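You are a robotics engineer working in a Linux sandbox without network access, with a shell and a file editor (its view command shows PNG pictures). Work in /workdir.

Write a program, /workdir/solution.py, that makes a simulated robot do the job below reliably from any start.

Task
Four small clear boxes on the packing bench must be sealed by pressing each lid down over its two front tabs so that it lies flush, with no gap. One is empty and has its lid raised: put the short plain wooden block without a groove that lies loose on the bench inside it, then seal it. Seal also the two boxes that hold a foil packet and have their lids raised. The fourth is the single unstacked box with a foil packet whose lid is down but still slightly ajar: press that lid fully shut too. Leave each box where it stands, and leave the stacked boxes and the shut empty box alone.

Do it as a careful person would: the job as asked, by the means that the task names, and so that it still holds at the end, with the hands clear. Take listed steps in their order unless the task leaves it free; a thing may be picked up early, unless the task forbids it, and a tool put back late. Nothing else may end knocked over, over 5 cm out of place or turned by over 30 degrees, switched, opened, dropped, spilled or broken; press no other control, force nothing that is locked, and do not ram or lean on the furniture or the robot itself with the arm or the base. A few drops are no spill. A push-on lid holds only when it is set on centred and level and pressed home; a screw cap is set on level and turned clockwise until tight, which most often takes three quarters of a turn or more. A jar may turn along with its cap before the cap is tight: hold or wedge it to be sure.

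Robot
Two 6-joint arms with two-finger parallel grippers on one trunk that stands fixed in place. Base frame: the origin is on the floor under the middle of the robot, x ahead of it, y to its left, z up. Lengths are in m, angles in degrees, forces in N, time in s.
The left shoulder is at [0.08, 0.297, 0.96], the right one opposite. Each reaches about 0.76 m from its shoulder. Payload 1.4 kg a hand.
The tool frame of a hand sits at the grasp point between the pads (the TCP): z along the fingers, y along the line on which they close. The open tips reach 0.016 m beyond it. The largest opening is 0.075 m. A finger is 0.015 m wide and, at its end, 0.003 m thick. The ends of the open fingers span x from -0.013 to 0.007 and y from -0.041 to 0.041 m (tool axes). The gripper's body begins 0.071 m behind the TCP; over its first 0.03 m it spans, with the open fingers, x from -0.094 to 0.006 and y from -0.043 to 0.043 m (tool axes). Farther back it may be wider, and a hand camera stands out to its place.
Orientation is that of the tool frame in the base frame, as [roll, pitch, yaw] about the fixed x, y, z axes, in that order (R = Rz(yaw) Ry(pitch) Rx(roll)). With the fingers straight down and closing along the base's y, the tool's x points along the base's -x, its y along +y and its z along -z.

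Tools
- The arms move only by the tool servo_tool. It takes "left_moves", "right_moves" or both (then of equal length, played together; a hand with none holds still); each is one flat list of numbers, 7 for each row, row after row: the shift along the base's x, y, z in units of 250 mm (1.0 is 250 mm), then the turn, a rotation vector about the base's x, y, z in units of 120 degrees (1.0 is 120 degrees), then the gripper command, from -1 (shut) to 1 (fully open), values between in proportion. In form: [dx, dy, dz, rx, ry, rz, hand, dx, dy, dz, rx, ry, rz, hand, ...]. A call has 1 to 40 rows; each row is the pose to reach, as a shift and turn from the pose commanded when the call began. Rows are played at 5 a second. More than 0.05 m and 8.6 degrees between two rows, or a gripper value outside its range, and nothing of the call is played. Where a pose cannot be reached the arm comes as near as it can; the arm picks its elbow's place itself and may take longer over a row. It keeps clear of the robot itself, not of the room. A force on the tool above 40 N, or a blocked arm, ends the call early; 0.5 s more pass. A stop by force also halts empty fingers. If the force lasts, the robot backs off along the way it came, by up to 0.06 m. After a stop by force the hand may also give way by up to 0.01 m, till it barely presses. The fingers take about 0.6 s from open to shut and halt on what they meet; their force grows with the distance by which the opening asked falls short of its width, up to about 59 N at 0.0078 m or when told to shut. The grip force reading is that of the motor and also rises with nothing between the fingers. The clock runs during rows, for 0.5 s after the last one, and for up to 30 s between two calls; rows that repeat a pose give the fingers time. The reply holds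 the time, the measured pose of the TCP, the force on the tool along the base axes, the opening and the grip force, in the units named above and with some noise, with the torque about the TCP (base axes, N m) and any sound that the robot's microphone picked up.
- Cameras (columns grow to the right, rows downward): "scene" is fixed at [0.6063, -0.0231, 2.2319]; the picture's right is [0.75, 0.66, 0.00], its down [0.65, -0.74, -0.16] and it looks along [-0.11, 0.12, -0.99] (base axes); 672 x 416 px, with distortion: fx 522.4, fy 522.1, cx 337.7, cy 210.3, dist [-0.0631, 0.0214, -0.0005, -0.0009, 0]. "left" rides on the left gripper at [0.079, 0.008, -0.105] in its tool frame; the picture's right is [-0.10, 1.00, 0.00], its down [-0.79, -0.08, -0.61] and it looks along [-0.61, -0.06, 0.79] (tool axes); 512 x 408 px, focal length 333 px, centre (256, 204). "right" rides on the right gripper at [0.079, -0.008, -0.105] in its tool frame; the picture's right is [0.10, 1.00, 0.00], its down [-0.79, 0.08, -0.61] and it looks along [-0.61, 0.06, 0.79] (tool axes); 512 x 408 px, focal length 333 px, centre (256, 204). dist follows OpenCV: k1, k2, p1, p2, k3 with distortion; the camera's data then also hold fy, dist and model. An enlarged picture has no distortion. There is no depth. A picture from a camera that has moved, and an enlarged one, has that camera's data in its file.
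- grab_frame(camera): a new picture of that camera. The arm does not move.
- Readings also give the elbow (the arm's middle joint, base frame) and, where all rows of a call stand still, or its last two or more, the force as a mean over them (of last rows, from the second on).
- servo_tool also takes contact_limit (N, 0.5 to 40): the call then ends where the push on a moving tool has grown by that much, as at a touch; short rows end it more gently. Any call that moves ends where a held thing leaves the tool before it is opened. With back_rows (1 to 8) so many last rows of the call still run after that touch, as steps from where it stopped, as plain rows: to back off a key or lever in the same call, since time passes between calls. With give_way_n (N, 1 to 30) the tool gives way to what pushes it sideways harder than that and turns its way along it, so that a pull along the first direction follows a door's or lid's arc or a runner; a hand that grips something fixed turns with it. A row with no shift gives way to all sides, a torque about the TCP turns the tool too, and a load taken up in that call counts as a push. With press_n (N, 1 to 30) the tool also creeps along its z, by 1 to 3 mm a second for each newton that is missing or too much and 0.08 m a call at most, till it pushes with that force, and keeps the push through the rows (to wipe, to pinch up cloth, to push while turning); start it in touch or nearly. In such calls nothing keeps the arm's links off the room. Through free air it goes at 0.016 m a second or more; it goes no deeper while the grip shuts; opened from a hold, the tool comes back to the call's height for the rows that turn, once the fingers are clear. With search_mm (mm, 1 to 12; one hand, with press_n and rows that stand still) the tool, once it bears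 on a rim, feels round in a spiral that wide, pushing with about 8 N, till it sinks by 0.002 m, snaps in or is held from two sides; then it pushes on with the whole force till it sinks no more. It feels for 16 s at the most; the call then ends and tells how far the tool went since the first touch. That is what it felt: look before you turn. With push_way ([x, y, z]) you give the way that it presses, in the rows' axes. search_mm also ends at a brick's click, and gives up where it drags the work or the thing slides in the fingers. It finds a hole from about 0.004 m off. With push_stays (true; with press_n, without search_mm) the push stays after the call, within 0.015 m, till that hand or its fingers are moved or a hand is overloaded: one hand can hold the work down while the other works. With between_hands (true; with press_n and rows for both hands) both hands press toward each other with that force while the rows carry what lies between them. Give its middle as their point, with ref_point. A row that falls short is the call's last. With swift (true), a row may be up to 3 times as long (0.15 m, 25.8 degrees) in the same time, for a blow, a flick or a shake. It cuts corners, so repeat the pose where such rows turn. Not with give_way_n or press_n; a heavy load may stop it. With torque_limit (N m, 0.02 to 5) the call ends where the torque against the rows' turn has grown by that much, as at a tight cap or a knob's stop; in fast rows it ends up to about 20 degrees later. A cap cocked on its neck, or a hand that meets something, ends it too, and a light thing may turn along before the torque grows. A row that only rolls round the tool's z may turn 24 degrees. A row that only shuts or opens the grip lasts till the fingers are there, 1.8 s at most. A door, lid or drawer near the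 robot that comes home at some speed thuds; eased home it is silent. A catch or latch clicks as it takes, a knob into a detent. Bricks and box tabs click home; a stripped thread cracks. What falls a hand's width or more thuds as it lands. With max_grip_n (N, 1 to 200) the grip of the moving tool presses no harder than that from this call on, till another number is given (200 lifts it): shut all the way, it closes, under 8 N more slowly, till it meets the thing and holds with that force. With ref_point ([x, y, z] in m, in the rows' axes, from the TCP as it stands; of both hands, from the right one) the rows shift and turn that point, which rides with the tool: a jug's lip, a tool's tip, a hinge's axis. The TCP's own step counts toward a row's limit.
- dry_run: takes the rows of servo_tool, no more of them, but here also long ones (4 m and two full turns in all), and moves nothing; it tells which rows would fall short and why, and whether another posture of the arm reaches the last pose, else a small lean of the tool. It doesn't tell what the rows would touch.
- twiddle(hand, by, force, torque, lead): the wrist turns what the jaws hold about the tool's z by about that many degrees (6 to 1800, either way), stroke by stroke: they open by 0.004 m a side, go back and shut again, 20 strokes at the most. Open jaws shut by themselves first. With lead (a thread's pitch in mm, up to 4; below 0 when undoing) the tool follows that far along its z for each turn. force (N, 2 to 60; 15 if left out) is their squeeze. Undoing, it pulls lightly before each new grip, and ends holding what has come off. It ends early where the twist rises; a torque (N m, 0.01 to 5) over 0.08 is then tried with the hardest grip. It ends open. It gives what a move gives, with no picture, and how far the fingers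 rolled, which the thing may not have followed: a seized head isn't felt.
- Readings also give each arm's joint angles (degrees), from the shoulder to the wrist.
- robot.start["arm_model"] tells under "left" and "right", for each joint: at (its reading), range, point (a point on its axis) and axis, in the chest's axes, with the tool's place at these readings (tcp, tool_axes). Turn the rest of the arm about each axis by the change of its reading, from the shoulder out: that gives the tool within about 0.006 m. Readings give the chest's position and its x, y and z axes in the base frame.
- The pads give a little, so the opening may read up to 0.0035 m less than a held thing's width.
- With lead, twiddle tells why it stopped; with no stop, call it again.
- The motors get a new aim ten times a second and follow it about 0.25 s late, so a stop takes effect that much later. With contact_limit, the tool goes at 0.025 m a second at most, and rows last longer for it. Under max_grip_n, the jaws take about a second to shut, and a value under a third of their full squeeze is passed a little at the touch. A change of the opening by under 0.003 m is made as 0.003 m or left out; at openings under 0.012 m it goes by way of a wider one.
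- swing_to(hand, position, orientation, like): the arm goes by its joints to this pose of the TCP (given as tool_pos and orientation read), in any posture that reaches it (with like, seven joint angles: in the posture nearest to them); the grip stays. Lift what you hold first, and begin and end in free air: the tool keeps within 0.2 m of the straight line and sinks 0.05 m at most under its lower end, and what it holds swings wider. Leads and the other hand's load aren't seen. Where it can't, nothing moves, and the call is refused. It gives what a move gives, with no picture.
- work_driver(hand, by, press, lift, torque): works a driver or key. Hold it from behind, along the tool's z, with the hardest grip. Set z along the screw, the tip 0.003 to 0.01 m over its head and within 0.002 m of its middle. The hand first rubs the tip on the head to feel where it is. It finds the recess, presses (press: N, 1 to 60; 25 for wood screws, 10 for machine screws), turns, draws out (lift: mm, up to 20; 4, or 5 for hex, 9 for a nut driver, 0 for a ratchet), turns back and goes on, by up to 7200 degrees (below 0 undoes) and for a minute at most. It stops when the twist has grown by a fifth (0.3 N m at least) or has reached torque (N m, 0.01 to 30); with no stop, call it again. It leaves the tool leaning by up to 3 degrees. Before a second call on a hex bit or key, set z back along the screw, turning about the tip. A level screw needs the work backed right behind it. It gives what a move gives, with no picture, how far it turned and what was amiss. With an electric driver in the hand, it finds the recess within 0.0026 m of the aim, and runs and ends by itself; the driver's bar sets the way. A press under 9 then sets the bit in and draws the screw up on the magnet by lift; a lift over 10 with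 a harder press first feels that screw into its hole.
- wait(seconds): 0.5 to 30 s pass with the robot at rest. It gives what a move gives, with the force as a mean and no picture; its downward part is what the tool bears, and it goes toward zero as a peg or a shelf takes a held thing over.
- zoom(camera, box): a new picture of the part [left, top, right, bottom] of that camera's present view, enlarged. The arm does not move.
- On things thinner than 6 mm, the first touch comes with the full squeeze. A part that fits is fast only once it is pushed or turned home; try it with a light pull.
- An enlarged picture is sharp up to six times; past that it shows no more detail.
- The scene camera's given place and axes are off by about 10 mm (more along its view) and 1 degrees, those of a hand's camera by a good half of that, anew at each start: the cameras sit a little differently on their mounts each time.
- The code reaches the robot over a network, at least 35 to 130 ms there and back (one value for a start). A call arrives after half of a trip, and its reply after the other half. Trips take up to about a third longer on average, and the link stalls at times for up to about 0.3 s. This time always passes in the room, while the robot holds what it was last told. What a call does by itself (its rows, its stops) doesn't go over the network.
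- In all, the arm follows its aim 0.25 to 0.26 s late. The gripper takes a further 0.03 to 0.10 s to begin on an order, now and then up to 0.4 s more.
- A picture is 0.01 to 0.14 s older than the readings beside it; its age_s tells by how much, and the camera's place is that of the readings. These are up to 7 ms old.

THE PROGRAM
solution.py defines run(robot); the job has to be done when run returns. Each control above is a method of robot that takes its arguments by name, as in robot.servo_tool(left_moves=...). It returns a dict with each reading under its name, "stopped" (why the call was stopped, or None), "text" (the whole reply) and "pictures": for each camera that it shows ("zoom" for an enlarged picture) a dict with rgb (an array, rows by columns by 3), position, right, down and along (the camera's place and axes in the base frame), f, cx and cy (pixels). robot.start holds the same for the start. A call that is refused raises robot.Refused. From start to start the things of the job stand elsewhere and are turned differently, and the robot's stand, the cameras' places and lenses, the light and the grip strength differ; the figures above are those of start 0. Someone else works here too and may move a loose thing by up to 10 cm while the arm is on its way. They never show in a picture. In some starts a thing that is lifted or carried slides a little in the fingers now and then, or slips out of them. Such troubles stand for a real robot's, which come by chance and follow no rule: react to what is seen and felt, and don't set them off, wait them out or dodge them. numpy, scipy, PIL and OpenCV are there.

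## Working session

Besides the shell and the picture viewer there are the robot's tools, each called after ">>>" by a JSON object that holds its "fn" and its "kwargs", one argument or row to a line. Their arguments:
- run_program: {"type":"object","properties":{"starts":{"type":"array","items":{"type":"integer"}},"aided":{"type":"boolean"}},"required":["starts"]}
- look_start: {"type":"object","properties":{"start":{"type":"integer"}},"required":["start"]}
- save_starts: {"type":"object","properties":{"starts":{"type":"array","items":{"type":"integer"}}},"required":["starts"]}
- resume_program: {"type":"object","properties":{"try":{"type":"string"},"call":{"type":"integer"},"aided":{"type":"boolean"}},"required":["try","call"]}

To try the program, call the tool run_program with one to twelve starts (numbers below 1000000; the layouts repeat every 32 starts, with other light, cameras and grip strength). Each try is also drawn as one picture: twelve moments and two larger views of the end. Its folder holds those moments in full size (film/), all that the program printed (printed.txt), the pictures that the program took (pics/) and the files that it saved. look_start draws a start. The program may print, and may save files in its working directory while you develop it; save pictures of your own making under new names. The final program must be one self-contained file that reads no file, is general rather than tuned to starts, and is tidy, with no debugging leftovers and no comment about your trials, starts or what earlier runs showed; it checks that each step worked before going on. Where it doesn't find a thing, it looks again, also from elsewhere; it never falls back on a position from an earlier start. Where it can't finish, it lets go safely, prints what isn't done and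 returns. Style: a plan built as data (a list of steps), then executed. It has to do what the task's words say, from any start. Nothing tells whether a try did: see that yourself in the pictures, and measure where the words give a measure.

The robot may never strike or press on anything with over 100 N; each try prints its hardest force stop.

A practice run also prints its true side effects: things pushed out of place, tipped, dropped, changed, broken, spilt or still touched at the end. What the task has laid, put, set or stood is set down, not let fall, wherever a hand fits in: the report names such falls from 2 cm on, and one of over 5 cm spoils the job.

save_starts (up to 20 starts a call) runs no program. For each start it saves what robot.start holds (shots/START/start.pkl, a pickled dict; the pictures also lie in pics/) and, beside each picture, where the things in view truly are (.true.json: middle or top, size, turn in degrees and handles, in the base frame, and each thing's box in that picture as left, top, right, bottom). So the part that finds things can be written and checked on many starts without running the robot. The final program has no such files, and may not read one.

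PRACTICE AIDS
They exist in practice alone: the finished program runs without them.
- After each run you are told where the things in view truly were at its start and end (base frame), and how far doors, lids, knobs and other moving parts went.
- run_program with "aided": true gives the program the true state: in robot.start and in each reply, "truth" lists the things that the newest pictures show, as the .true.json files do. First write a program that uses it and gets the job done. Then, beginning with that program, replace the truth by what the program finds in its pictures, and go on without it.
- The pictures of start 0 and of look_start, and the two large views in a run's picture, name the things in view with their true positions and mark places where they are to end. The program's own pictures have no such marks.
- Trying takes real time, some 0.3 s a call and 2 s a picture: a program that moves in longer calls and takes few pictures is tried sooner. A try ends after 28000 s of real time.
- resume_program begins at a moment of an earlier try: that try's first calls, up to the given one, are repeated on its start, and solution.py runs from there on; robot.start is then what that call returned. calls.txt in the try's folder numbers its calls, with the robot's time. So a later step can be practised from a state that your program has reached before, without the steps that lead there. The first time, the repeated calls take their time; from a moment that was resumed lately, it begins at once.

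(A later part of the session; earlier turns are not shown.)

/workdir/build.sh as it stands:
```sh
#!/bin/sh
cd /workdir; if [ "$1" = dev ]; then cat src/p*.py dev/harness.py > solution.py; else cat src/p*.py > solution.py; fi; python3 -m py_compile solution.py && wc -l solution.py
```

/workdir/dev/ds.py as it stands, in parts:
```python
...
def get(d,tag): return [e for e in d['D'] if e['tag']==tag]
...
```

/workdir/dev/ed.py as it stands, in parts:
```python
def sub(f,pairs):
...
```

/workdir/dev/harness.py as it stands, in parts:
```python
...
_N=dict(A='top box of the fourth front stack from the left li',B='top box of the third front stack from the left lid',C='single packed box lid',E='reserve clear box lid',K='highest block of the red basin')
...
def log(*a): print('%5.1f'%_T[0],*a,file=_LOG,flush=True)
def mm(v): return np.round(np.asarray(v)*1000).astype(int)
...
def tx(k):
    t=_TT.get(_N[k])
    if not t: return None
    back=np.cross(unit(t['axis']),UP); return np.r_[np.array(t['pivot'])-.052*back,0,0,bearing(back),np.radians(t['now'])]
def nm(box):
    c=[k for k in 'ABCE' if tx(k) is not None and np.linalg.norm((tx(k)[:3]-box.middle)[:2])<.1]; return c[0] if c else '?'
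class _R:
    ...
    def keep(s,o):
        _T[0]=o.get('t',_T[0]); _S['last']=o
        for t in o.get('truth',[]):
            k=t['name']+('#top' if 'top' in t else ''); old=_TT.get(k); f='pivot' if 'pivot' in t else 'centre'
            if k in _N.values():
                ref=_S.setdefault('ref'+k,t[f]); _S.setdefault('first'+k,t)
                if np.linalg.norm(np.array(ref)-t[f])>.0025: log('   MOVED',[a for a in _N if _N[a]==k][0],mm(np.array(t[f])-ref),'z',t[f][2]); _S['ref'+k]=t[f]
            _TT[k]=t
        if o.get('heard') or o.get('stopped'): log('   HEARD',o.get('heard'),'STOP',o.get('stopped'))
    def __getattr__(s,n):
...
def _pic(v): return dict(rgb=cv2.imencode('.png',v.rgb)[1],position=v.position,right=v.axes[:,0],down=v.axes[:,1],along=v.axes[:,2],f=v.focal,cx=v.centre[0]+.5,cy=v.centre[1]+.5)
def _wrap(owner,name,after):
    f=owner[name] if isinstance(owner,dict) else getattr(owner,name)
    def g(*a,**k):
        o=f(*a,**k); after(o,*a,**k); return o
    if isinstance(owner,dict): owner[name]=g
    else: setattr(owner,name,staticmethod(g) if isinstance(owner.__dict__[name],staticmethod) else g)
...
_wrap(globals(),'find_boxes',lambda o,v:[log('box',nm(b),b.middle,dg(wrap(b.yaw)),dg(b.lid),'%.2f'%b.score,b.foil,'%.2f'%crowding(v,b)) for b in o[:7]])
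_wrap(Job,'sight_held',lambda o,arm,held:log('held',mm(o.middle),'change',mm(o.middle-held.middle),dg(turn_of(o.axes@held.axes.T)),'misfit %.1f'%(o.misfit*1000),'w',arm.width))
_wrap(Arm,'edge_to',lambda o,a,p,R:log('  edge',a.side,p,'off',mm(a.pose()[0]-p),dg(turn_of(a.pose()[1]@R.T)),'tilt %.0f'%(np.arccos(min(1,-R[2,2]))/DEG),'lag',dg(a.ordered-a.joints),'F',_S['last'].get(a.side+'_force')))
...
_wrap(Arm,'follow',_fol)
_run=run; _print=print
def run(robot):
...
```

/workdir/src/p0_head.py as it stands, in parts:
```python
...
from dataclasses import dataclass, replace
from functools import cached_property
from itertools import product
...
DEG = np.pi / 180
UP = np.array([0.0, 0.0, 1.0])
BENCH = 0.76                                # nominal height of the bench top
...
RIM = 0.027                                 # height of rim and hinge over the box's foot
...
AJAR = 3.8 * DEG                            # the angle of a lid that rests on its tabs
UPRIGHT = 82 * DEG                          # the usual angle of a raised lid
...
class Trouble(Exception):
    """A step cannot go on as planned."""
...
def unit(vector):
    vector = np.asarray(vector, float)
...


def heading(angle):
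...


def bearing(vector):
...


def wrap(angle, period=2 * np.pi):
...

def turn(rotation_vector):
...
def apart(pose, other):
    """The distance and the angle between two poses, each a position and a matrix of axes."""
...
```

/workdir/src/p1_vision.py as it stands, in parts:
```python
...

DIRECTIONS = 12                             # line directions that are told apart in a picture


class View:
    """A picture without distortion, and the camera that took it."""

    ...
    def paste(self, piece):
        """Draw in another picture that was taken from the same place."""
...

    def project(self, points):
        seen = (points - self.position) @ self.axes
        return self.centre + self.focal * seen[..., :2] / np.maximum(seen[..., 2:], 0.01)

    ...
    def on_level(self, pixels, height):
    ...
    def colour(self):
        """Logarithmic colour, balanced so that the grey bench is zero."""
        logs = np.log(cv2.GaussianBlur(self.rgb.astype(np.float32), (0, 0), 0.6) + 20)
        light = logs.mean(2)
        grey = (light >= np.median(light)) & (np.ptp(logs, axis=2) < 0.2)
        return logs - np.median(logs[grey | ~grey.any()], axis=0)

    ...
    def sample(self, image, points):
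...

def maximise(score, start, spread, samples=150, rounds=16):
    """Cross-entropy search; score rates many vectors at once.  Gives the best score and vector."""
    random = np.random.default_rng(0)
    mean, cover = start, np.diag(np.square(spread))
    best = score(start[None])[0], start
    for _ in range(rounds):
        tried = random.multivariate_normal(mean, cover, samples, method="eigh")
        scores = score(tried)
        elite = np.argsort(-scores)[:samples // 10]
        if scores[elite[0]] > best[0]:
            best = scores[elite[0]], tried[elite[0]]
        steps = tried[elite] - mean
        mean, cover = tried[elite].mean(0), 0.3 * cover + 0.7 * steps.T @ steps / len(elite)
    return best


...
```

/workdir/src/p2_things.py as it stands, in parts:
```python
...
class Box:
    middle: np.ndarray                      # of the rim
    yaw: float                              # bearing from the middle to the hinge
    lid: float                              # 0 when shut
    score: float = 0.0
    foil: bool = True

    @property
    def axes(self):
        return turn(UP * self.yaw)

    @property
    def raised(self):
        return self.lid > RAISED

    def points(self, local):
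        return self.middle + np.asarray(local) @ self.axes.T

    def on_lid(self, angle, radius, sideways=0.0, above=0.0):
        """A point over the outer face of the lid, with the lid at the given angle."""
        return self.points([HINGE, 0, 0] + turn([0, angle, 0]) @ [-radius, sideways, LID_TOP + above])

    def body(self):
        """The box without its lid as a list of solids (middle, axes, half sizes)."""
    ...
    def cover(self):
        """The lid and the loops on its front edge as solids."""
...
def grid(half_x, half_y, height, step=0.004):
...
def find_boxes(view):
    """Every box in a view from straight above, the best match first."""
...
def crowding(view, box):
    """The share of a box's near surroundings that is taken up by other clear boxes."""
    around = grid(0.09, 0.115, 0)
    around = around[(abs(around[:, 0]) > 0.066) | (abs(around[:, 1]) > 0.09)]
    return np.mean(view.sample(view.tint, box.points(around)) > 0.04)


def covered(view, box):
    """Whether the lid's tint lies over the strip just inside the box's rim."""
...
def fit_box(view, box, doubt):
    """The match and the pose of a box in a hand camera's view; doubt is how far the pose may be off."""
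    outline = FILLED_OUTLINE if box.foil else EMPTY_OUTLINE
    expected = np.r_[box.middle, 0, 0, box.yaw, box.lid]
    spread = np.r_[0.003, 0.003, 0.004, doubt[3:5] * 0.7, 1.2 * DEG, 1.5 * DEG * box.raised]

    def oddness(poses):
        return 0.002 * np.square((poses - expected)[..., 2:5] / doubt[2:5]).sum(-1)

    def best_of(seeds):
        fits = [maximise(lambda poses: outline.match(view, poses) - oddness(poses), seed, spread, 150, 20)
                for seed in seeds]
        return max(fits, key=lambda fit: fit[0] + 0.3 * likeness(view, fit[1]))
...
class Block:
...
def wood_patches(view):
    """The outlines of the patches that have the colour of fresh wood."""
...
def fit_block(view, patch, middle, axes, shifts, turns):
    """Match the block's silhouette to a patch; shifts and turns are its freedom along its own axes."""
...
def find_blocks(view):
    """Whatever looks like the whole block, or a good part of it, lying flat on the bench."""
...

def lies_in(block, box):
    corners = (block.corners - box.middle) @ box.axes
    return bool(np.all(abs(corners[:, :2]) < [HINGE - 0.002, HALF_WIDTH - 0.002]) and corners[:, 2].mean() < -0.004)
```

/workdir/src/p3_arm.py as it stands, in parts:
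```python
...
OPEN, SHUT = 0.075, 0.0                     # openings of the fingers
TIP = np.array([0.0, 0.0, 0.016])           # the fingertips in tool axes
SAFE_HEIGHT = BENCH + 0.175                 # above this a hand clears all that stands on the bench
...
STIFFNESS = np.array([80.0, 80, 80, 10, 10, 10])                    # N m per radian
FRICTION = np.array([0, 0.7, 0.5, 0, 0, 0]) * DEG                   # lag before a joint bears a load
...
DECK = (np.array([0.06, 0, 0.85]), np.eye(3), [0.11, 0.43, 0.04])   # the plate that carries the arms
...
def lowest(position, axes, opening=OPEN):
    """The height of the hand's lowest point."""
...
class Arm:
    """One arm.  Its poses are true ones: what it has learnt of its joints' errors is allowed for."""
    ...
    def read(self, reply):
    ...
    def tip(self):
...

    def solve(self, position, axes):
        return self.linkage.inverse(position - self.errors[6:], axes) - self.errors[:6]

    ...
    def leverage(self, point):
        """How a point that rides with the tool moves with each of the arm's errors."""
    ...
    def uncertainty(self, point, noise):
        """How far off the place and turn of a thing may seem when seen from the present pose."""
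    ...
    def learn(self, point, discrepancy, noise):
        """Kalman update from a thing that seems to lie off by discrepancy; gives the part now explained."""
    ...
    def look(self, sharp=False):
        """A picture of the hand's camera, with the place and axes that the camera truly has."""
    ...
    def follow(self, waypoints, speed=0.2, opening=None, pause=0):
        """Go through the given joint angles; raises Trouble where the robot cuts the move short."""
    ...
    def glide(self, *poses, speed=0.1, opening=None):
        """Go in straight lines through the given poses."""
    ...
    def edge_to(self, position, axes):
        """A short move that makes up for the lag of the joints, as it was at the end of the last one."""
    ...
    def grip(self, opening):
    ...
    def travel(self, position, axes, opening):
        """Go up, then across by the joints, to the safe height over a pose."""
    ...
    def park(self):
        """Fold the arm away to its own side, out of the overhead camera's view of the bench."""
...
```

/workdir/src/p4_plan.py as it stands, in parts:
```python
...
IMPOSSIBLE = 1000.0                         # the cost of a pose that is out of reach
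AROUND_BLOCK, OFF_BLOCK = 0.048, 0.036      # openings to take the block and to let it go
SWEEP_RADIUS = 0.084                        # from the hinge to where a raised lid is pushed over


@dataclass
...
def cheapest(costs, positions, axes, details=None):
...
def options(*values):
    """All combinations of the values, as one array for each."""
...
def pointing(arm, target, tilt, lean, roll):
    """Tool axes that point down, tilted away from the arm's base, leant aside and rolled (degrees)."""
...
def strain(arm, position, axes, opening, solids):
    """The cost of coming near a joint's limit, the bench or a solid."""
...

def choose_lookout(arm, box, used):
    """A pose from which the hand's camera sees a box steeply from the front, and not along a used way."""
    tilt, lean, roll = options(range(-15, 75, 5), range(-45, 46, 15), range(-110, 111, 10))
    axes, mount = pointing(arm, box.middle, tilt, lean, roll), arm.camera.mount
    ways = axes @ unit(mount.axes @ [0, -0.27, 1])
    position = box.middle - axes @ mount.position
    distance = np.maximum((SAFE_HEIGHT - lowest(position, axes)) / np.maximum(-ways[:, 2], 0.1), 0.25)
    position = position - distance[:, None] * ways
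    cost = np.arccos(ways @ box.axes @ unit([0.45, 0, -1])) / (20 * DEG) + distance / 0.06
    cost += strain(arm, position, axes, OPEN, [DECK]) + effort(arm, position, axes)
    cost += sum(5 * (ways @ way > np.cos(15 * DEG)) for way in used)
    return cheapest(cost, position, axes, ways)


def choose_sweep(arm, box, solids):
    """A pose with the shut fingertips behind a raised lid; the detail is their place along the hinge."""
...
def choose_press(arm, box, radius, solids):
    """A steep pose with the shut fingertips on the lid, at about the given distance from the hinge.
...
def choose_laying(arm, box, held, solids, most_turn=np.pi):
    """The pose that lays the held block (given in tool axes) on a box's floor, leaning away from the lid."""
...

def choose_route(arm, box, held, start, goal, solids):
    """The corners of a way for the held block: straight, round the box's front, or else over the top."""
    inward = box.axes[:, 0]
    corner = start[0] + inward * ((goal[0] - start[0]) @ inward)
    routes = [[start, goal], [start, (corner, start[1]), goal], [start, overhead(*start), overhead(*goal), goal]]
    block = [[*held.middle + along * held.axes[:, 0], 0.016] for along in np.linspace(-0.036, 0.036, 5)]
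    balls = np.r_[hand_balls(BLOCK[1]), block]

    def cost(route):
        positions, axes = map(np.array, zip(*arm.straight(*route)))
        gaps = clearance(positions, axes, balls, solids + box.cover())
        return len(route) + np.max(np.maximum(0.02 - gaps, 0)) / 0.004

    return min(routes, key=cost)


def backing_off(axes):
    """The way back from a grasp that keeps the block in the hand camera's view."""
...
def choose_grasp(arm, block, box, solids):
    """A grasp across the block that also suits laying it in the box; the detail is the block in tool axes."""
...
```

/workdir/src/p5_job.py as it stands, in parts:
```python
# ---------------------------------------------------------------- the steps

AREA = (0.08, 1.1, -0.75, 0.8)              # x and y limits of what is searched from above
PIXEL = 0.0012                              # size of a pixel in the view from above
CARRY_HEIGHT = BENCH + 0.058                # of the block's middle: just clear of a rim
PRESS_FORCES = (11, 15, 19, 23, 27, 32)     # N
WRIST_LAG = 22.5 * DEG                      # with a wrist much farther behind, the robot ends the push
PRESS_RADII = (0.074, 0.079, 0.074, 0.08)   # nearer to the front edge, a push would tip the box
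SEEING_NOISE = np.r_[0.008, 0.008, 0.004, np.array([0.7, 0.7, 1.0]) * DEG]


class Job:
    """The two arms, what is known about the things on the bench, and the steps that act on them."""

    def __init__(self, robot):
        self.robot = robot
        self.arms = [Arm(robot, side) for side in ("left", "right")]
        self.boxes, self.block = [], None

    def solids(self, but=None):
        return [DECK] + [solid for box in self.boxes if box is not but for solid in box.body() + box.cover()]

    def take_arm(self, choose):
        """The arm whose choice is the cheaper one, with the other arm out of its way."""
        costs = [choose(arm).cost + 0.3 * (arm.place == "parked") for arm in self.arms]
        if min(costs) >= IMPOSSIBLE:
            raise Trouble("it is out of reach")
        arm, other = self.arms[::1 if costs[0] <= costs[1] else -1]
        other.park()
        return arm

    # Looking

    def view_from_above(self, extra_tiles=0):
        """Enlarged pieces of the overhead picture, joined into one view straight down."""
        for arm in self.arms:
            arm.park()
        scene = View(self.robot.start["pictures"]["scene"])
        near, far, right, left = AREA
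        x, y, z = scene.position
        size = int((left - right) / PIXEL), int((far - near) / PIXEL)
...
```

View /workdir/pics/m0.png

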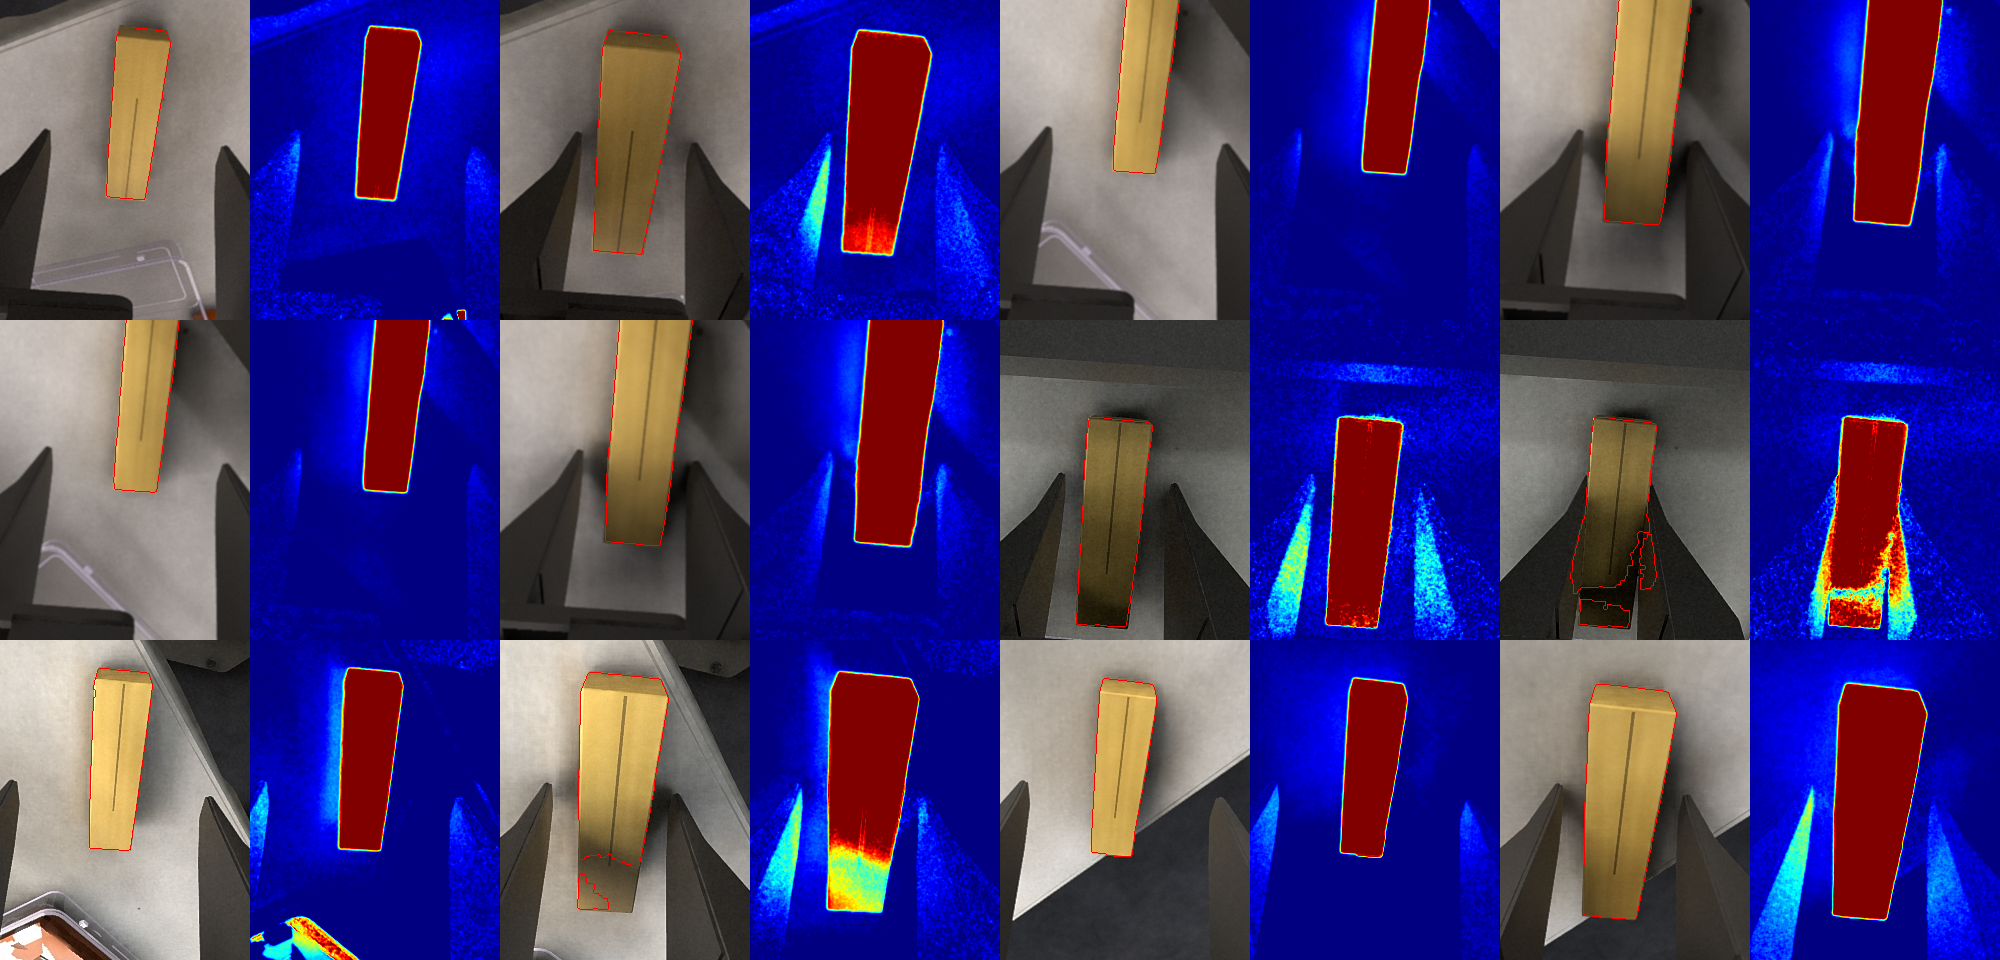

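```bash
cd /workdir && cp -r src /tmp/src_before_recovery && python3 - <<'E'
exec(open('dev/ed.py').read())
sub('src/p1_vision.py',[
('''    def project(self, points):
''','''    def top_part(self, rows):
        """The same view, cut off below the given row."""
        right, down, along = self.axes.T
        return View(dict(rgb=self.rgb[:rows], position=self.position, right=right, down=down, along=along,
                         f=self.focal, cx=self.centre[0] + 0.5, cy=self.centre[1] + 0.5))

    def project(self, points):
'''),
("grey = (light >= np.median(light)) &","grey = (light >= np.median(light[light > light.min()])) &"),
('''def maximise(score''','''def downward_view(pieces):
    """Pictures that were taken from one place, joined into a view straight down on the bench."""
    near, far, right, left = AREA
    x, y, z = position = pieces[0].position
    blank = np.zeros((int((far - near) / PIXEL), int((left - right) / PIXEL), 3))
    view = View(dict(rgb=blank, position=position, right=[0, -1, 0], down=[-1, 0, 0], along=-UP,
                     f=(z - BENCH - RIM) / PIXEL, cx=(left - y) / PIXEL, cy=(far - x) / PIXEL))
    for piece in pieces:
        view.paste(piece)
    return view


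def maximise(score'''),
('''DIRECTIONS = 12                             # line directions that are told apart in a picture
''','''DIRECTIONS = 12                             # line directions that are told apart in a picture
AREA = (0.08, 1.1, -0.75, 0.8)              # x and y limits of what is searched from above
PIXEL = 0.0012                              # size of a pixel in a view from above
FINGER_ROW = 175                            # where the fingers begin in a hand camera's picture
'''),
])
sub('src/p2_things.py',[
('''    foil: bool = True

''','''    foil: bool = True
    presses: int = 0
    clicked: bool = False

    @property
    def pose(self):
        return np.r_[self.middle, 0, 0, self.yaw, self.lid]

'''),
('''    """The share of a box's near surroundings that is taken up by other clear boxes."""''','''    """The share of a box's near surroundings that is taken up by other clear boxes, or is not in view."""'''),
('''    return np.mean(view.sample(view.tint, box.points(around)) > 0.04)
''','''    return 1 - view.sample((view.tint < 0.04) & view.rgb.any(2), box.points(around)).mean()
'''),
("    expected = np.r_[box.middle, 0, 0, box.yaw, box.lid]\n","    expected = box.pose\n"),
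('''def lies_in(''','''def refit_block(view, block, shifts, turns):
    """The block in a close view, near where it is expected, or None.

    Where the hand's shadow or the fingers spoil its outline, the part ahead of the fingers is used.
    """
    for part in (view, view.top_part(FINGER_ROW)):
        for patch in wood_patches(part):
            found = fit_block(part, patch, block.middle, block.axes, shifts, turns)
            if found.misfit < 0.001 and np.linalg.norm(found.middle - block.middle) < 0.04:
                return found
    return None


def lies_in('''),
])
sub('src/p3_arm.py',[
('''    def solve(self, position, axes):''','''    def holds_block(self):
        return self.opening == SHUT and 0.016 < self.width < 0.03

    def solve(self, position, axes):'''),
])
sub('src/p4_plan.py',[
('''def choose_route(arm, box, held, start, goal, solids):
    """The corners of a way for the held block: straight, round the box's front, or else over the top."""
    inward = box.axes[:, 0]
''','''def carrying(held, position, axes):
    """The same pose, raised till the held block just clears a rim."""
    return position + UP * (CARRY_HEIGHT - (position + axes @ held.middle)[2]), axes


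def choose_route(arm, box, held, goal, solids):
    """The corners of a way for the held block: straight, round the box's front, or else over the top."""
    start, goal, inward = carrying(held, *arm.pose()), carrying(held, *goal), box.axes[:, 0]
'''),
('''is pushed over
''','''is pushed over
CARRY_HEIGHT = BENCH + 0.058                # of the block's middle
'''),
('''def choose_lookout(''','''def choose_vantage(arm, target):
    """A pose from which the hand's camera looks down on a wide part of the bench around the target."""
    tilt, lean, roll, distance = options(range(0, 90, 5), [0], [0], (0.3, 0.35, 0.4))
    axes, mount = pointing(arm, target, tilt, lean, roll), arm.camera.mount
    ways = axes @ unit(mount.axes @ AHEAD_OF_FINGERS)
    position = target - axes @ mount.position - distance[:, None] * ways
    cost = ways[:, 2] - distance + strain(arm, position, axes, OPEN, [DECK])
    return cheapest(cost + IMPOSSIBLE * (lowest(position, axes) < SAFE_HEIGHT), position, axes)


def choose_lookout('''),
("ways = axes @ unit(mount.axes @ [0, -0.27, 1])","ways = axes @ unit(mount.axes @ AHEAD_OF_FINGERS)"),
('''CARRY_HEIGHT = BENCH''','''AHEAD_OF_FINGERS = [0, -0.27, 1]            # the middle of a hand camera's free view, in its axes
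CARRY_HEIGHT = BENCH'''),
])
open('src/p5_job.py','w').write('''
# ---------------------------------------------------------------- the steps

EMPTY, FIRST, SECOND, FOURTH = "the empty box", "the first open box", "the second open box", "the ajar box"
KINDS = {EMPTY: (True, False), FIRST: (True, True), SECOND: (True, True), FOURTH: (False, True)}    # raised, foil
ATTEMPTS = 5
PRESS_FORCES = (11, 15, 19, 23, 27, 32)     # N
WRIST_LAG = 22.5 * DEG                      # with a wrist much farther behind, the robot ends the push
PRESS_RADII = (0.074, 0.079)                # from the hinge; nearer to the front edge, a push would tip the box
SEEING_NOISE = np.r_[0.008, 0.008, 0.004, np.array([0.7, 0.7, 1.0]) * DEG]


class Job:
    """The two arms, what is known about the things on the bench, and the steps that act on them."""

    def __init__(self, robot):
        self.robot = robot
        self.arms = [Arm(robot, side) for side in ("left", "right")]
        self.boxes, self.block = {}, None

    def solids(self, but):
        others = [box for box in self.boxes.values() if box is not but]
        return [DECK] + [solid for box in others for solid in box.body() + box.cover()]

    def distance(self, points):
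        """The level distance from the nearer arm's base."""
        return np.min([np.linalg.norm((points - arm.linkage.base)[..., :2], axis=-1) for arm in self.arms], axis=0)

    def take_arm(self, choose):
        """The arm whose choice is the cheaper one, with the other arm out of its way."""
        costs = [choose(arm).cost + 0.3 * (arm.place == "parked") for arm in self.arms]
        if min(costs) >= IMPOSSIBLE:
            raise Trouble("it is out of reach")
        arm, other = self.arms[::1 if costs[0] <= costs[1] else -1]
        other.park()
        return arm

    def clear_hands(self):
        for arm in self.arms:
            arm.park()

    # Finding things

    def overhead_pictures(self, extra_tiles):
        """Enlarged pieces of the overhead picture that cover all that the arms can reach."""
        self.clear_hands()
        scene = View(self.robot.start["pictures"]["scene"])
        near, far, right, left = AREA
        places = grid((far - near) / 2, (left - right) / 2, BENCH, 0.03) + [(far + near) / 2, (left + right) / 2, 0]
        places = places[self.distance(places) < 0.95]
        count = int(np.ceil(np.median((places - scene.position) @ scene.axes[:, 2]) / scene.focal / 0.0013))
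        whole = np.array(scene.rgb.shape[1::-1])
        tile = whole / (count + extra_tiles)
        cells, hits = np.unique(scene.project(places) // tile, axis=0, return_counts=True)
        for corner in cells[hits > 3] * tile:
            if np.all(corner >= 0) and np.all(corner < whole - 1):
                limits = np.clip([corner - [6, 4], corner + tile + [6, 4]], 0, whole).astype(int)
                yield View(self.robot.zoom(camera="scene", box=limits.ravel().tolist())["pictures"]["zoom"])

    def views_from_above(self):
        """One view after another: the overhead camera's, a sharper one of it, then the hand cameras'."""
        for extra_tiles in (0, 1):
            yield downward_view(list(self.overhead_pictures(extra_tiles)))
        for arm in self.arms:
            self.clear_hands()
            inward = -np.sign(arm.linkage.base[1])
            for reach, swing in ((0.33, -25), (0.33, 15), (0.33, 55), (0.62, 25), (0.62, 0), (0.62, -25)):
                target = arm.linkage.base * [1, 1, 0] + BENCH * UP + reach * heading(inward * swing * DEG)
                arm.travel(*choose_vantage(arm, target).pose(), OPEN)
                yield downward_view([arm.look(sharp=True)])

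    def note_boxes(self, view):
        """Follow the known boxes to where a view shows them, name the new ones, and give all that were seen."""
        seen = []
        for found in find_boxes(view):
            found.middle = view.on_level(view.project(found.middle), BENCH + RIM)
            if found.score > 0.8 and crowding(view, found) < 0.12 and self.distance(found.middle) < 0.85:
                seen.append(found)
        pairs = [(np.linalg.norm((box.middle - found.middle)[:2]), box, found)
                 for box in self.boxes.values() for found in seen]
        noted = []
        for gap, box, found in sorted(pairs, key=lambda pair: pair[0]):
            if gap < 0.125 and found in seen and box not in noted:
                box.middle, box.yaw = found.middle, box.yaw + wrap(found.yaw - box.yaw, np.pi)
                seen.remove(found)
                noted.append(box)
        for found, name in product(seen, KINDS):
            if name not in self.boxes and found not in noted and (found.raised, found.foil) == KINDS[name]:
                if not found.raised:
                    found.lid, found.yaw = AJAR, found.yaw + np.pi * (found.axes[:, 0] @ found.middle < 0)
                self.boxes[name] = found
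                noted.append(found)
        return noted

    def search(self, names, block=False):
        """Look from above till the named boxes, and the block if it is asked for, have been seen."""
        missing, self.block = list(names), None
        for view in self.views_from_above():
            noted = self.note_boxes(view)
            missing = [name for name in missing if self.boxes.get(name) not in noted]
            blocks = [found for found in find_blocks(view) if found.misfit < 0.003 and self.distance(found.middle) < 0.72]
            self.block = self.block or min(blocks, key=lambda found: found.misfit, default=None)
            if not missing and (self.block or not block):
                return

    def inspect(self, arm, box):
        """Measure a box with the hand's camera; its being level on the bench also calibrates the arm."""
        used = []
        for _ in range(3):
            lookout = choose_lookout(arm, box, used)
            used.append(lookout.detail)
            arm.travel(*lookout.pose(), OPEN)
            view = arm.look(sharp=True)
            doubt = arm.uncertainty(box.middle, SEEING_NOISE)
            match, pose = fit_box(view, box, doubt)
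            if covered(view, Box(pose[:3], *pose[5:])) == box.raised:
                match, pose = fit_box(view, replace(box, lid=AJAR if box.raised else UPRIGHT), doubt)
            if match > 0.16:
                discrepancy = pose[:6] - np.r_[box.middle[:2], BENCH + RIM, 0, 0, box.yaw]
                noise = np.where(abs(discrepancy) > 3 * doubt, 10, 1) * SEEING_NOISE
                pose[:6] -= arm.learn(pose[:3], discrepancy, noise)
                box.middle, box.yaw, box.lid = pose[:3], pose[5], pose[6]
                arm.place = box
                return view
        raise Trouble("the hand's camera does not show the box")

    @staticmethod
    def confirm(view, box):
        """A last look from close by, in case the box has been moved meanwhile."""

    def sight_block(self, arm):
        """Take a new picture of the block; tells whether the whole of it was seen."""
        blocks = [block for block in find_blocks(arm.look())
                  if block.misfit < 0.012 and np.linalg.norm(block.middle - self.block.middle) < 0.15]
        if not blocks:
            raise Trouble("the block is not where it was")
        self.block = min(blocks, key=lambda block: block.misfit)
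        return self.block.misfit < 0.002

    @staticmethod
    def sight_held(arm, view, held):
        """Where the block now sits in the fingers, in tool axes."""
        if not arm.holds_block():
            raise Trouble("the block is not in the fingers")
        position, axes = arm.pose()
        block = refit_block(view, Block(position + axes @ held.middle, axes @ held.axes),
                            [0.015, 0.001, 0.004], [1e-6, 8 * DEG, 1e-6])
        return Block((block.middle - position) @ axes, axes.T @ block.axes, block.misfit) if block else held

    # Moving the block

    def reach_around(self, arm, position, axes):
        """Lower the open fingers round the block; tells whether it then lies between them."""
        arm.glide((position + 0.035 * backing_off(axes), axes), opening=AROUND_BLOCK)
        for way_back in (0.024, 0.01, 0.0):
            arm.edge_to(position + way_back * backing_off(axes), axes)
        block = refit_block(arm.look(), self.block, [0.015, 0.015, 0.005], [1e-6, 1e-6, 10 * DEG])
        return block is not None and np.linalg.norm((block.middle - self.block.middle)[:2]) < 0.012

    def pick_block(self, arm, box):
        """Close in on the block, with a new picture from afar and one from near by, and grip it."""
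        near = False
        for _ in range(10):
            grasp = choose_grasp(arm, self.block, box, self.solids(box))
            hover = grasp.pose((0.05 if near else 0.15) * backing_off(grasp.axes))
            aside = np.linalg.norm((hover[0] - arm.pose()[0])[:2])
            if not near or aside > 0.04 or apart(hover, arm.pose())[1] > 30 * DEG:
                arm.travel(*hover, OPEN)
            if near:
                arm.glide(hover, opening=OPEN)
            before = self.block
            whole = self.sight_block(arm)
            if not (whole and near and np.linalg.norm(self.block.middle - before.middle) < 0.015):
                near = whole
                continue
            twist = turn(UP * wrap(bearing(self.block.axes[:, 0]) - bearing(before.axes[:, 0]), np.pi))
            if self.reach_around(arm, self.block.middle + twist @ (grasp.position - before.middle), twist @ grasp.axes):
                arm.grip(SHUT)
                if arm.holds_block():
                    return self.sight_held(arm, arm.look(), grasp.detail)
                arm.grip(AROUND_BLOCK)
            arm.glide(hover)
            near = False
        raise Trouble("the block could not be gripped")

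    def lay_block(self, arm, box, held):
        """Carry the block low to the box's front, in under the lid and down onto its floor."""
        solids = self.solids(box)
        laying = choose_laying(arm, box, held, solids)
        arm.glide(*choose_route(arm, box, held, laying.pose(-0.075 * box.axes[:, 0]), solids))
        view = arm.look()
        self.confirm(view, box)
        held = self.sight_held(arm, view, held)
        arm.glide(carrying(held, *choose_laying(arm, box, held, solids, 45 * DEG).pose()))
        view = arm.look()
        self.confirm(view, box)
        held = self.sight_held(arm, view, held)
        laying = choose_laying(arm, box, held, solids, 45 * DEG)
        self.set_down(arm, *laying.pose())
        arm.glide(laying.pose(0.04 * UP - 0.08 * laying.axes[:, 2] - 0.02 * box.axes[:, 0]))

    @staticmethod
    def set_down(arm, position, axes):
        for height in (0.028, 0.012, 0.0):
            arm.edge_to(position + height * UP, axes)
        arm.grip(OFF_BLOCK)
        arm.glide((position + 0.02 * UP - 0.05 * axes[:, 2], axes))

    def put_block_in(self, box):
        def inside(view):
            return any(block.misfit < 0.004 and lies_in(block, box) for block in find_blocks(view))

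        if self.block:
            arm = self.take_arm(lambda arm: choose_grasp(arm, self.block, box, self.solids(box)))
        else:
            arm = self.take_arm(lambda arm: choose_lookout(arm, box, []))
        if inside(self.inspect(arm, box)):
            return
        if not (self.block and box.raised):
            raise Trouble("the block was not found" if box.raised else "the lid is down")
        held = self.pick_block(arm, box)
        origin = arm.pose()
        try:
            self.lay_block(arm, box, held)
        finally:
            if arm.holds_block():
                arm.glide(*choose_route(arm, box, held, origin, self.solids(box)))
                self.set_down(arm, *origin)
        if not inside(self.inspect(arm, box)):
            raise Trouble("the block is not seen in the box")

    # Shutting a lid

    def pressing_arm(self, box):
        return self.take_arm(lambda arm: choose_press(arm, replace(box, lid=AJAR), PRESS_RADII[0], self.solids(box)))

    def lower_lid(self, box):
        """Push the raised lid over from behind and follow it down."""
        arm = self.take_arm(lambda arm: choose_sweep(arm, box, self.solids(box)))
        if arm.place is not box:
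            self.inspect(arm, box)
        if box.raised:
            sweep, clicks = choose_sweep(arm, box, self.solids(box)), arm.clicks
            arm.travel(*sweep.pose(), SHUT)
            arm.glide(sweep.pose(0.045 * UP))
            self.confirm(arm.look(), box)
            for height in (0.03, 0.0):
                arm.edge_to(*sweep.pose(height * UP))
            arm.glide(*[(box.on_lid(angle, SWEEP_RADIUS, sweep.detail, 0.003) - sweep.axes @ TIP, sweep.axes)
                        for angle in np.linspace(box.lid, 15 * DEG, 8)], speed=0.05)
            box.clicked = arm.clicks > clicks
        self.inspect(self.pressing_arm(box), box)
        if box.raised:
            raise Trouble("the lid is still raised")

    @staticmethod
    def bear_down(arm, clicks, wrist_lag):
        """Wind up the joints' springs for a push straight down, harder and harder till something clicks."""
        touch = arm.tip()
        give = -arm.leverage(touch)[2, :6] / STIFFNESS      # radians for each newton
        rest = arm.joints + FRICTION * np.sign(give)
        try:
            for force in np.unique(np.minimum(PRESS_FORCES, wrist_lag / abs(give).max())):
                if arm.clicks == clicks and np.linalg.norm((arm.tip() - touch)[:2]) < 0.012:
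                    arm.follow([rest + force * give], 0.235)
            arm.follow([rest], 0.235)
        except Trouble as trouble:
            print(trouble)

    def press_lid(self, box):
        """Set the shut fingertips on the lid and press till its tabs click."""
        arm = self.pressing_arm(box)
        if arm.place is not box:
            self.inspect(arm, box)
        if box.raised:
            self.lower_lid(box)
            raise Trouble("the lid had to be lowered first")
        press, clicks = choose_press(arm, box, PRESS_RADII[box.presses % 2], self.solids(box)), arm.clicks
        arm.travel(*press.pose(), SHUT)
        arm.glide(press.pose(0.035 * UP))
        self.confirm(arm.look(), box)
        for height in (0.02, 0.007, -0.003):
            arm.edge_to(*press.pose(height * UP))
        self.bear_down(arm, clicks, WRIST_LAG * (1.35 if box.presses else 1.0))
        box.presses += 1
        box.clicked |= arm.clicks > clicks
        position, axes = arm.pose()
        arm.glide((position + 0.04 * UP, axes))
        if not box.clicked:
            raise Trouble("the tabs did not click")


# ---------------------------------------------------------------- the plan

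@dataclass
class Step:
    what: str
    box: str
    action: object
    needs_block: bool = False

    def __str__(self):
        return f"{self.what} {self.box}"


def make_plan():
    plan = [Step("put the block into", EMPTY, Job.put_block_in, needs_block=True)]
    for box in (EMPTY, FIRST, SECOND):
        plan += [Step("lower the lid of", box, Job.lower_lid), Step("press home the lid of", box, Job.press_lid)]
    return plan + [Step("press home the lid of", FOURTH, Job.press_lid)]


def persist(robot, what, action):
    """Try an action, which is told the number of the attempt, till it works."""
    for attempt in range(ATTEMPTS):
        try:
            action(attempt)
            print("done:", what)
            return True
        except (Trouble, robot.Refused) as trouble:
            print(f"could not {what}: {trouble}")
    return False


def carry_out(job, step, attempt):
    if step.box not in job.boxes:
        raise Trouble("it was not found")
    if attempt:
        job.search([], step.needs_block)
    step.action(job, job.boxes[step.box])


def run(robot):
    job = Job(robot)
    persist(robot, "look over the bench", lambda _: job.search(KINDS, block=True))
    undone = []
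    for step in make_plan():
        blocked = any(earlier.box == step.box for earlier in undone)
        if blocked or not persist(robot, step, partial(carry_out, job, step)):
            undone.append(step)
    persist(robot, "clear the hands", lambda _: job.clear_hands())
    for step in undone:
        print("NOT DONE:", step)
''')
sub('src/p0_head.py',[("from functools import cached_property","from functools import cached_property, partial")])
sub('dev/harness.py',[
("            _TT[k]=t\n","            if old and 'now' in t and k in _N.values() and abs(t['now']-old['now'])>.6: log('   LID',[a for a in _N if _N[a]==k][0],old['now'],'->',t['now'])\n            _TT[k]=t\n"),
("lambda o,arm,held:log('held'","lambda o,arm,view,held:log('held'"),
("_run=run;","""_wrap(Job,'confirm',lambda o,view,box:_D.append(dict(tag='close'+nm(box),pic=_pic(view),box=dict(vars(box)),true=tx(nm(box)) if nm(box)!='?' else None)))
_wrap(globals(),'refit_block',lambda o,view,b,*a:(_D.append(dict(tag='refit',pic=_pic(view),block=dict(vars(b)),args=a)),log('refit',o and (mm(o.middle-b.middle),round(o.misfit*1000,2)))))
_run=run;"""),
])
E
./build.sh dev; cat dev/t_sur.py dev/t_plan.py dev/ds.py
```

```text
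1360 solution.py
import sys,time; sys.path.insert(0,'/workdir/dev')
from lib import *
for s in (0,3,9,15,21,22):
    d=load(s); v=top0([e['pic'] for e in get(d,'tile')]); t=time.time(); B=find_boxes(v); print(s,time.time()-t,[(b.middle,round(b.misfit*1000,1)) for b in find_blocks(v)],d['TT'][NAMES['K']]['centre'])
    for b in B[:7]:
        n=[k for k in 'ABCES' if NAMES[k] in d['TT'] and np.linalg.norm((true_x(d,k)[:3]-b.middle)[:2])<.04]
        print('  ',''.join(n).ljust(1),b.middle,'yaw %.0f lid %.0f sc %.2f alt %.2f foil %d around %.2f'%(wrap(b.yaw)/DEG,b.lid/DEG,b.score,b.alt,b.foil,crowding(v,b)),*[(np.round((b.middle-true_x(d,k)[:3])*1000),float(round(wrap(b.yaw-true_x(d,k)[5])/DEG,1))) for k in n])
import sys,time,os; sys.path.insert(0,'/workdir/dev'); sys.path.insert(0,'/workdir'); os.chdir('/workdir')
from lib import *
from tab2 import things
from t_fit import Stub
def world(s):
    d=dict(TT=things(s)); B={}
    for k in 'EABC': x=true_x(d,k); B[k]=Box(x[:3],x[5],x[6])
    t=d['TT'][NAMES['K']]; return B,Block(np.array(t['centre']),turn(UP*t['yaw']*DEG))
def sol(B,k): return [DECK]+[x for j,b in B.items() if j!=k for x in b.body()+b.cover()]
def tl(c): return np.arccos(-c.axes[2,2].clip(-1,1))/DEG
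if __name__=='__main__':
  for s in range(32):
    r=Stub(s); arms=[Arm(r,k) for k in ('left','right')]; B,K=world(s); t=time.time()
    a,g=min(((a,choose_grasp(a,K,B['E'],sol(B,'E'))) for a in arms),key=lambda x:x[1].cost); l=choose_laying(a,B['E'],g.detail,sol(B,'E'))
    o='%2d %s grasp c%.1f t%.0f gap%.0f lay c%.1f t%.0f gap%.0f'%(s,a.side[0],g.cost,tl(g),1000*clearance(g.position,g.axes,AROUND_BLOCK,sol(B,'')),l.cost,tl(l),1000*clearance(l.position,l.axes,OFF_BLOCK,B['E'].walls()+B['E'].cover()))
    for k in 'EABC':
        o+=' | '+k
        if k!='C':
            a,c=min(((a,choose_sweep(a,B[k],sol(B,k))) for a in arms),key=lambda x:x[1].cost); o+=' sw %s c%.1f t%.0f s%.0f'%(a.side[0],c.cost,tl(c),c.detail*1000); B[k].lid=3.8*DEG
        a,c=min(((a,choose_press(a,B[k],.072,sol(B,k))) for a in arms),key=lambda x:x[1].cost); o+=' pr %s t%.0f'%(a.side[0],tl(c))
    print(o,'c%.1f'%c.cost,np.round(a.solve(c.position,c.axes)/DEG)[1:],'%.0fs'%(time.time()-t),flush=True)
import pickle,cv2,numpy as np
NAMES=dict(A='top box of the fourth front stack from the left li',B='top box of the third front stack from the left lid',C='single packed box lid',E='reserve clear box lid',K='highest block of the red basin',S='empty clear box lid')
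def load(s):
    d=pickle.load(open(f'/workdir/data/d{s}.pkl','rb'))
    for e in d['D']: e['pic']['rgb']=cv2.imdecode(e['pic']['rgb'],1)
    return d
def get(d,tag): return [e for e in d['D'] if e['tag']==tag]
def save(name,ims,cols):
    h=max(i.shape[0] for i in ims); w=max(i.shape[1] for i in ims)
    W=np.zeros((h*((len(ims)+cols-1)//cols),w*cols,3),np.uint8)
    for k,i in enumerate(ims):
        if i.ndim==2: i=np.dstack([i]*3)
        W[(k//cols)*h:(k//cols)*h+i.shape[0],(k%cols)*w:(k%cols)*w+i.shape[1]]=i
    cv2.imwrite('/workdir/pics/'+name,W[...,::-1])
```

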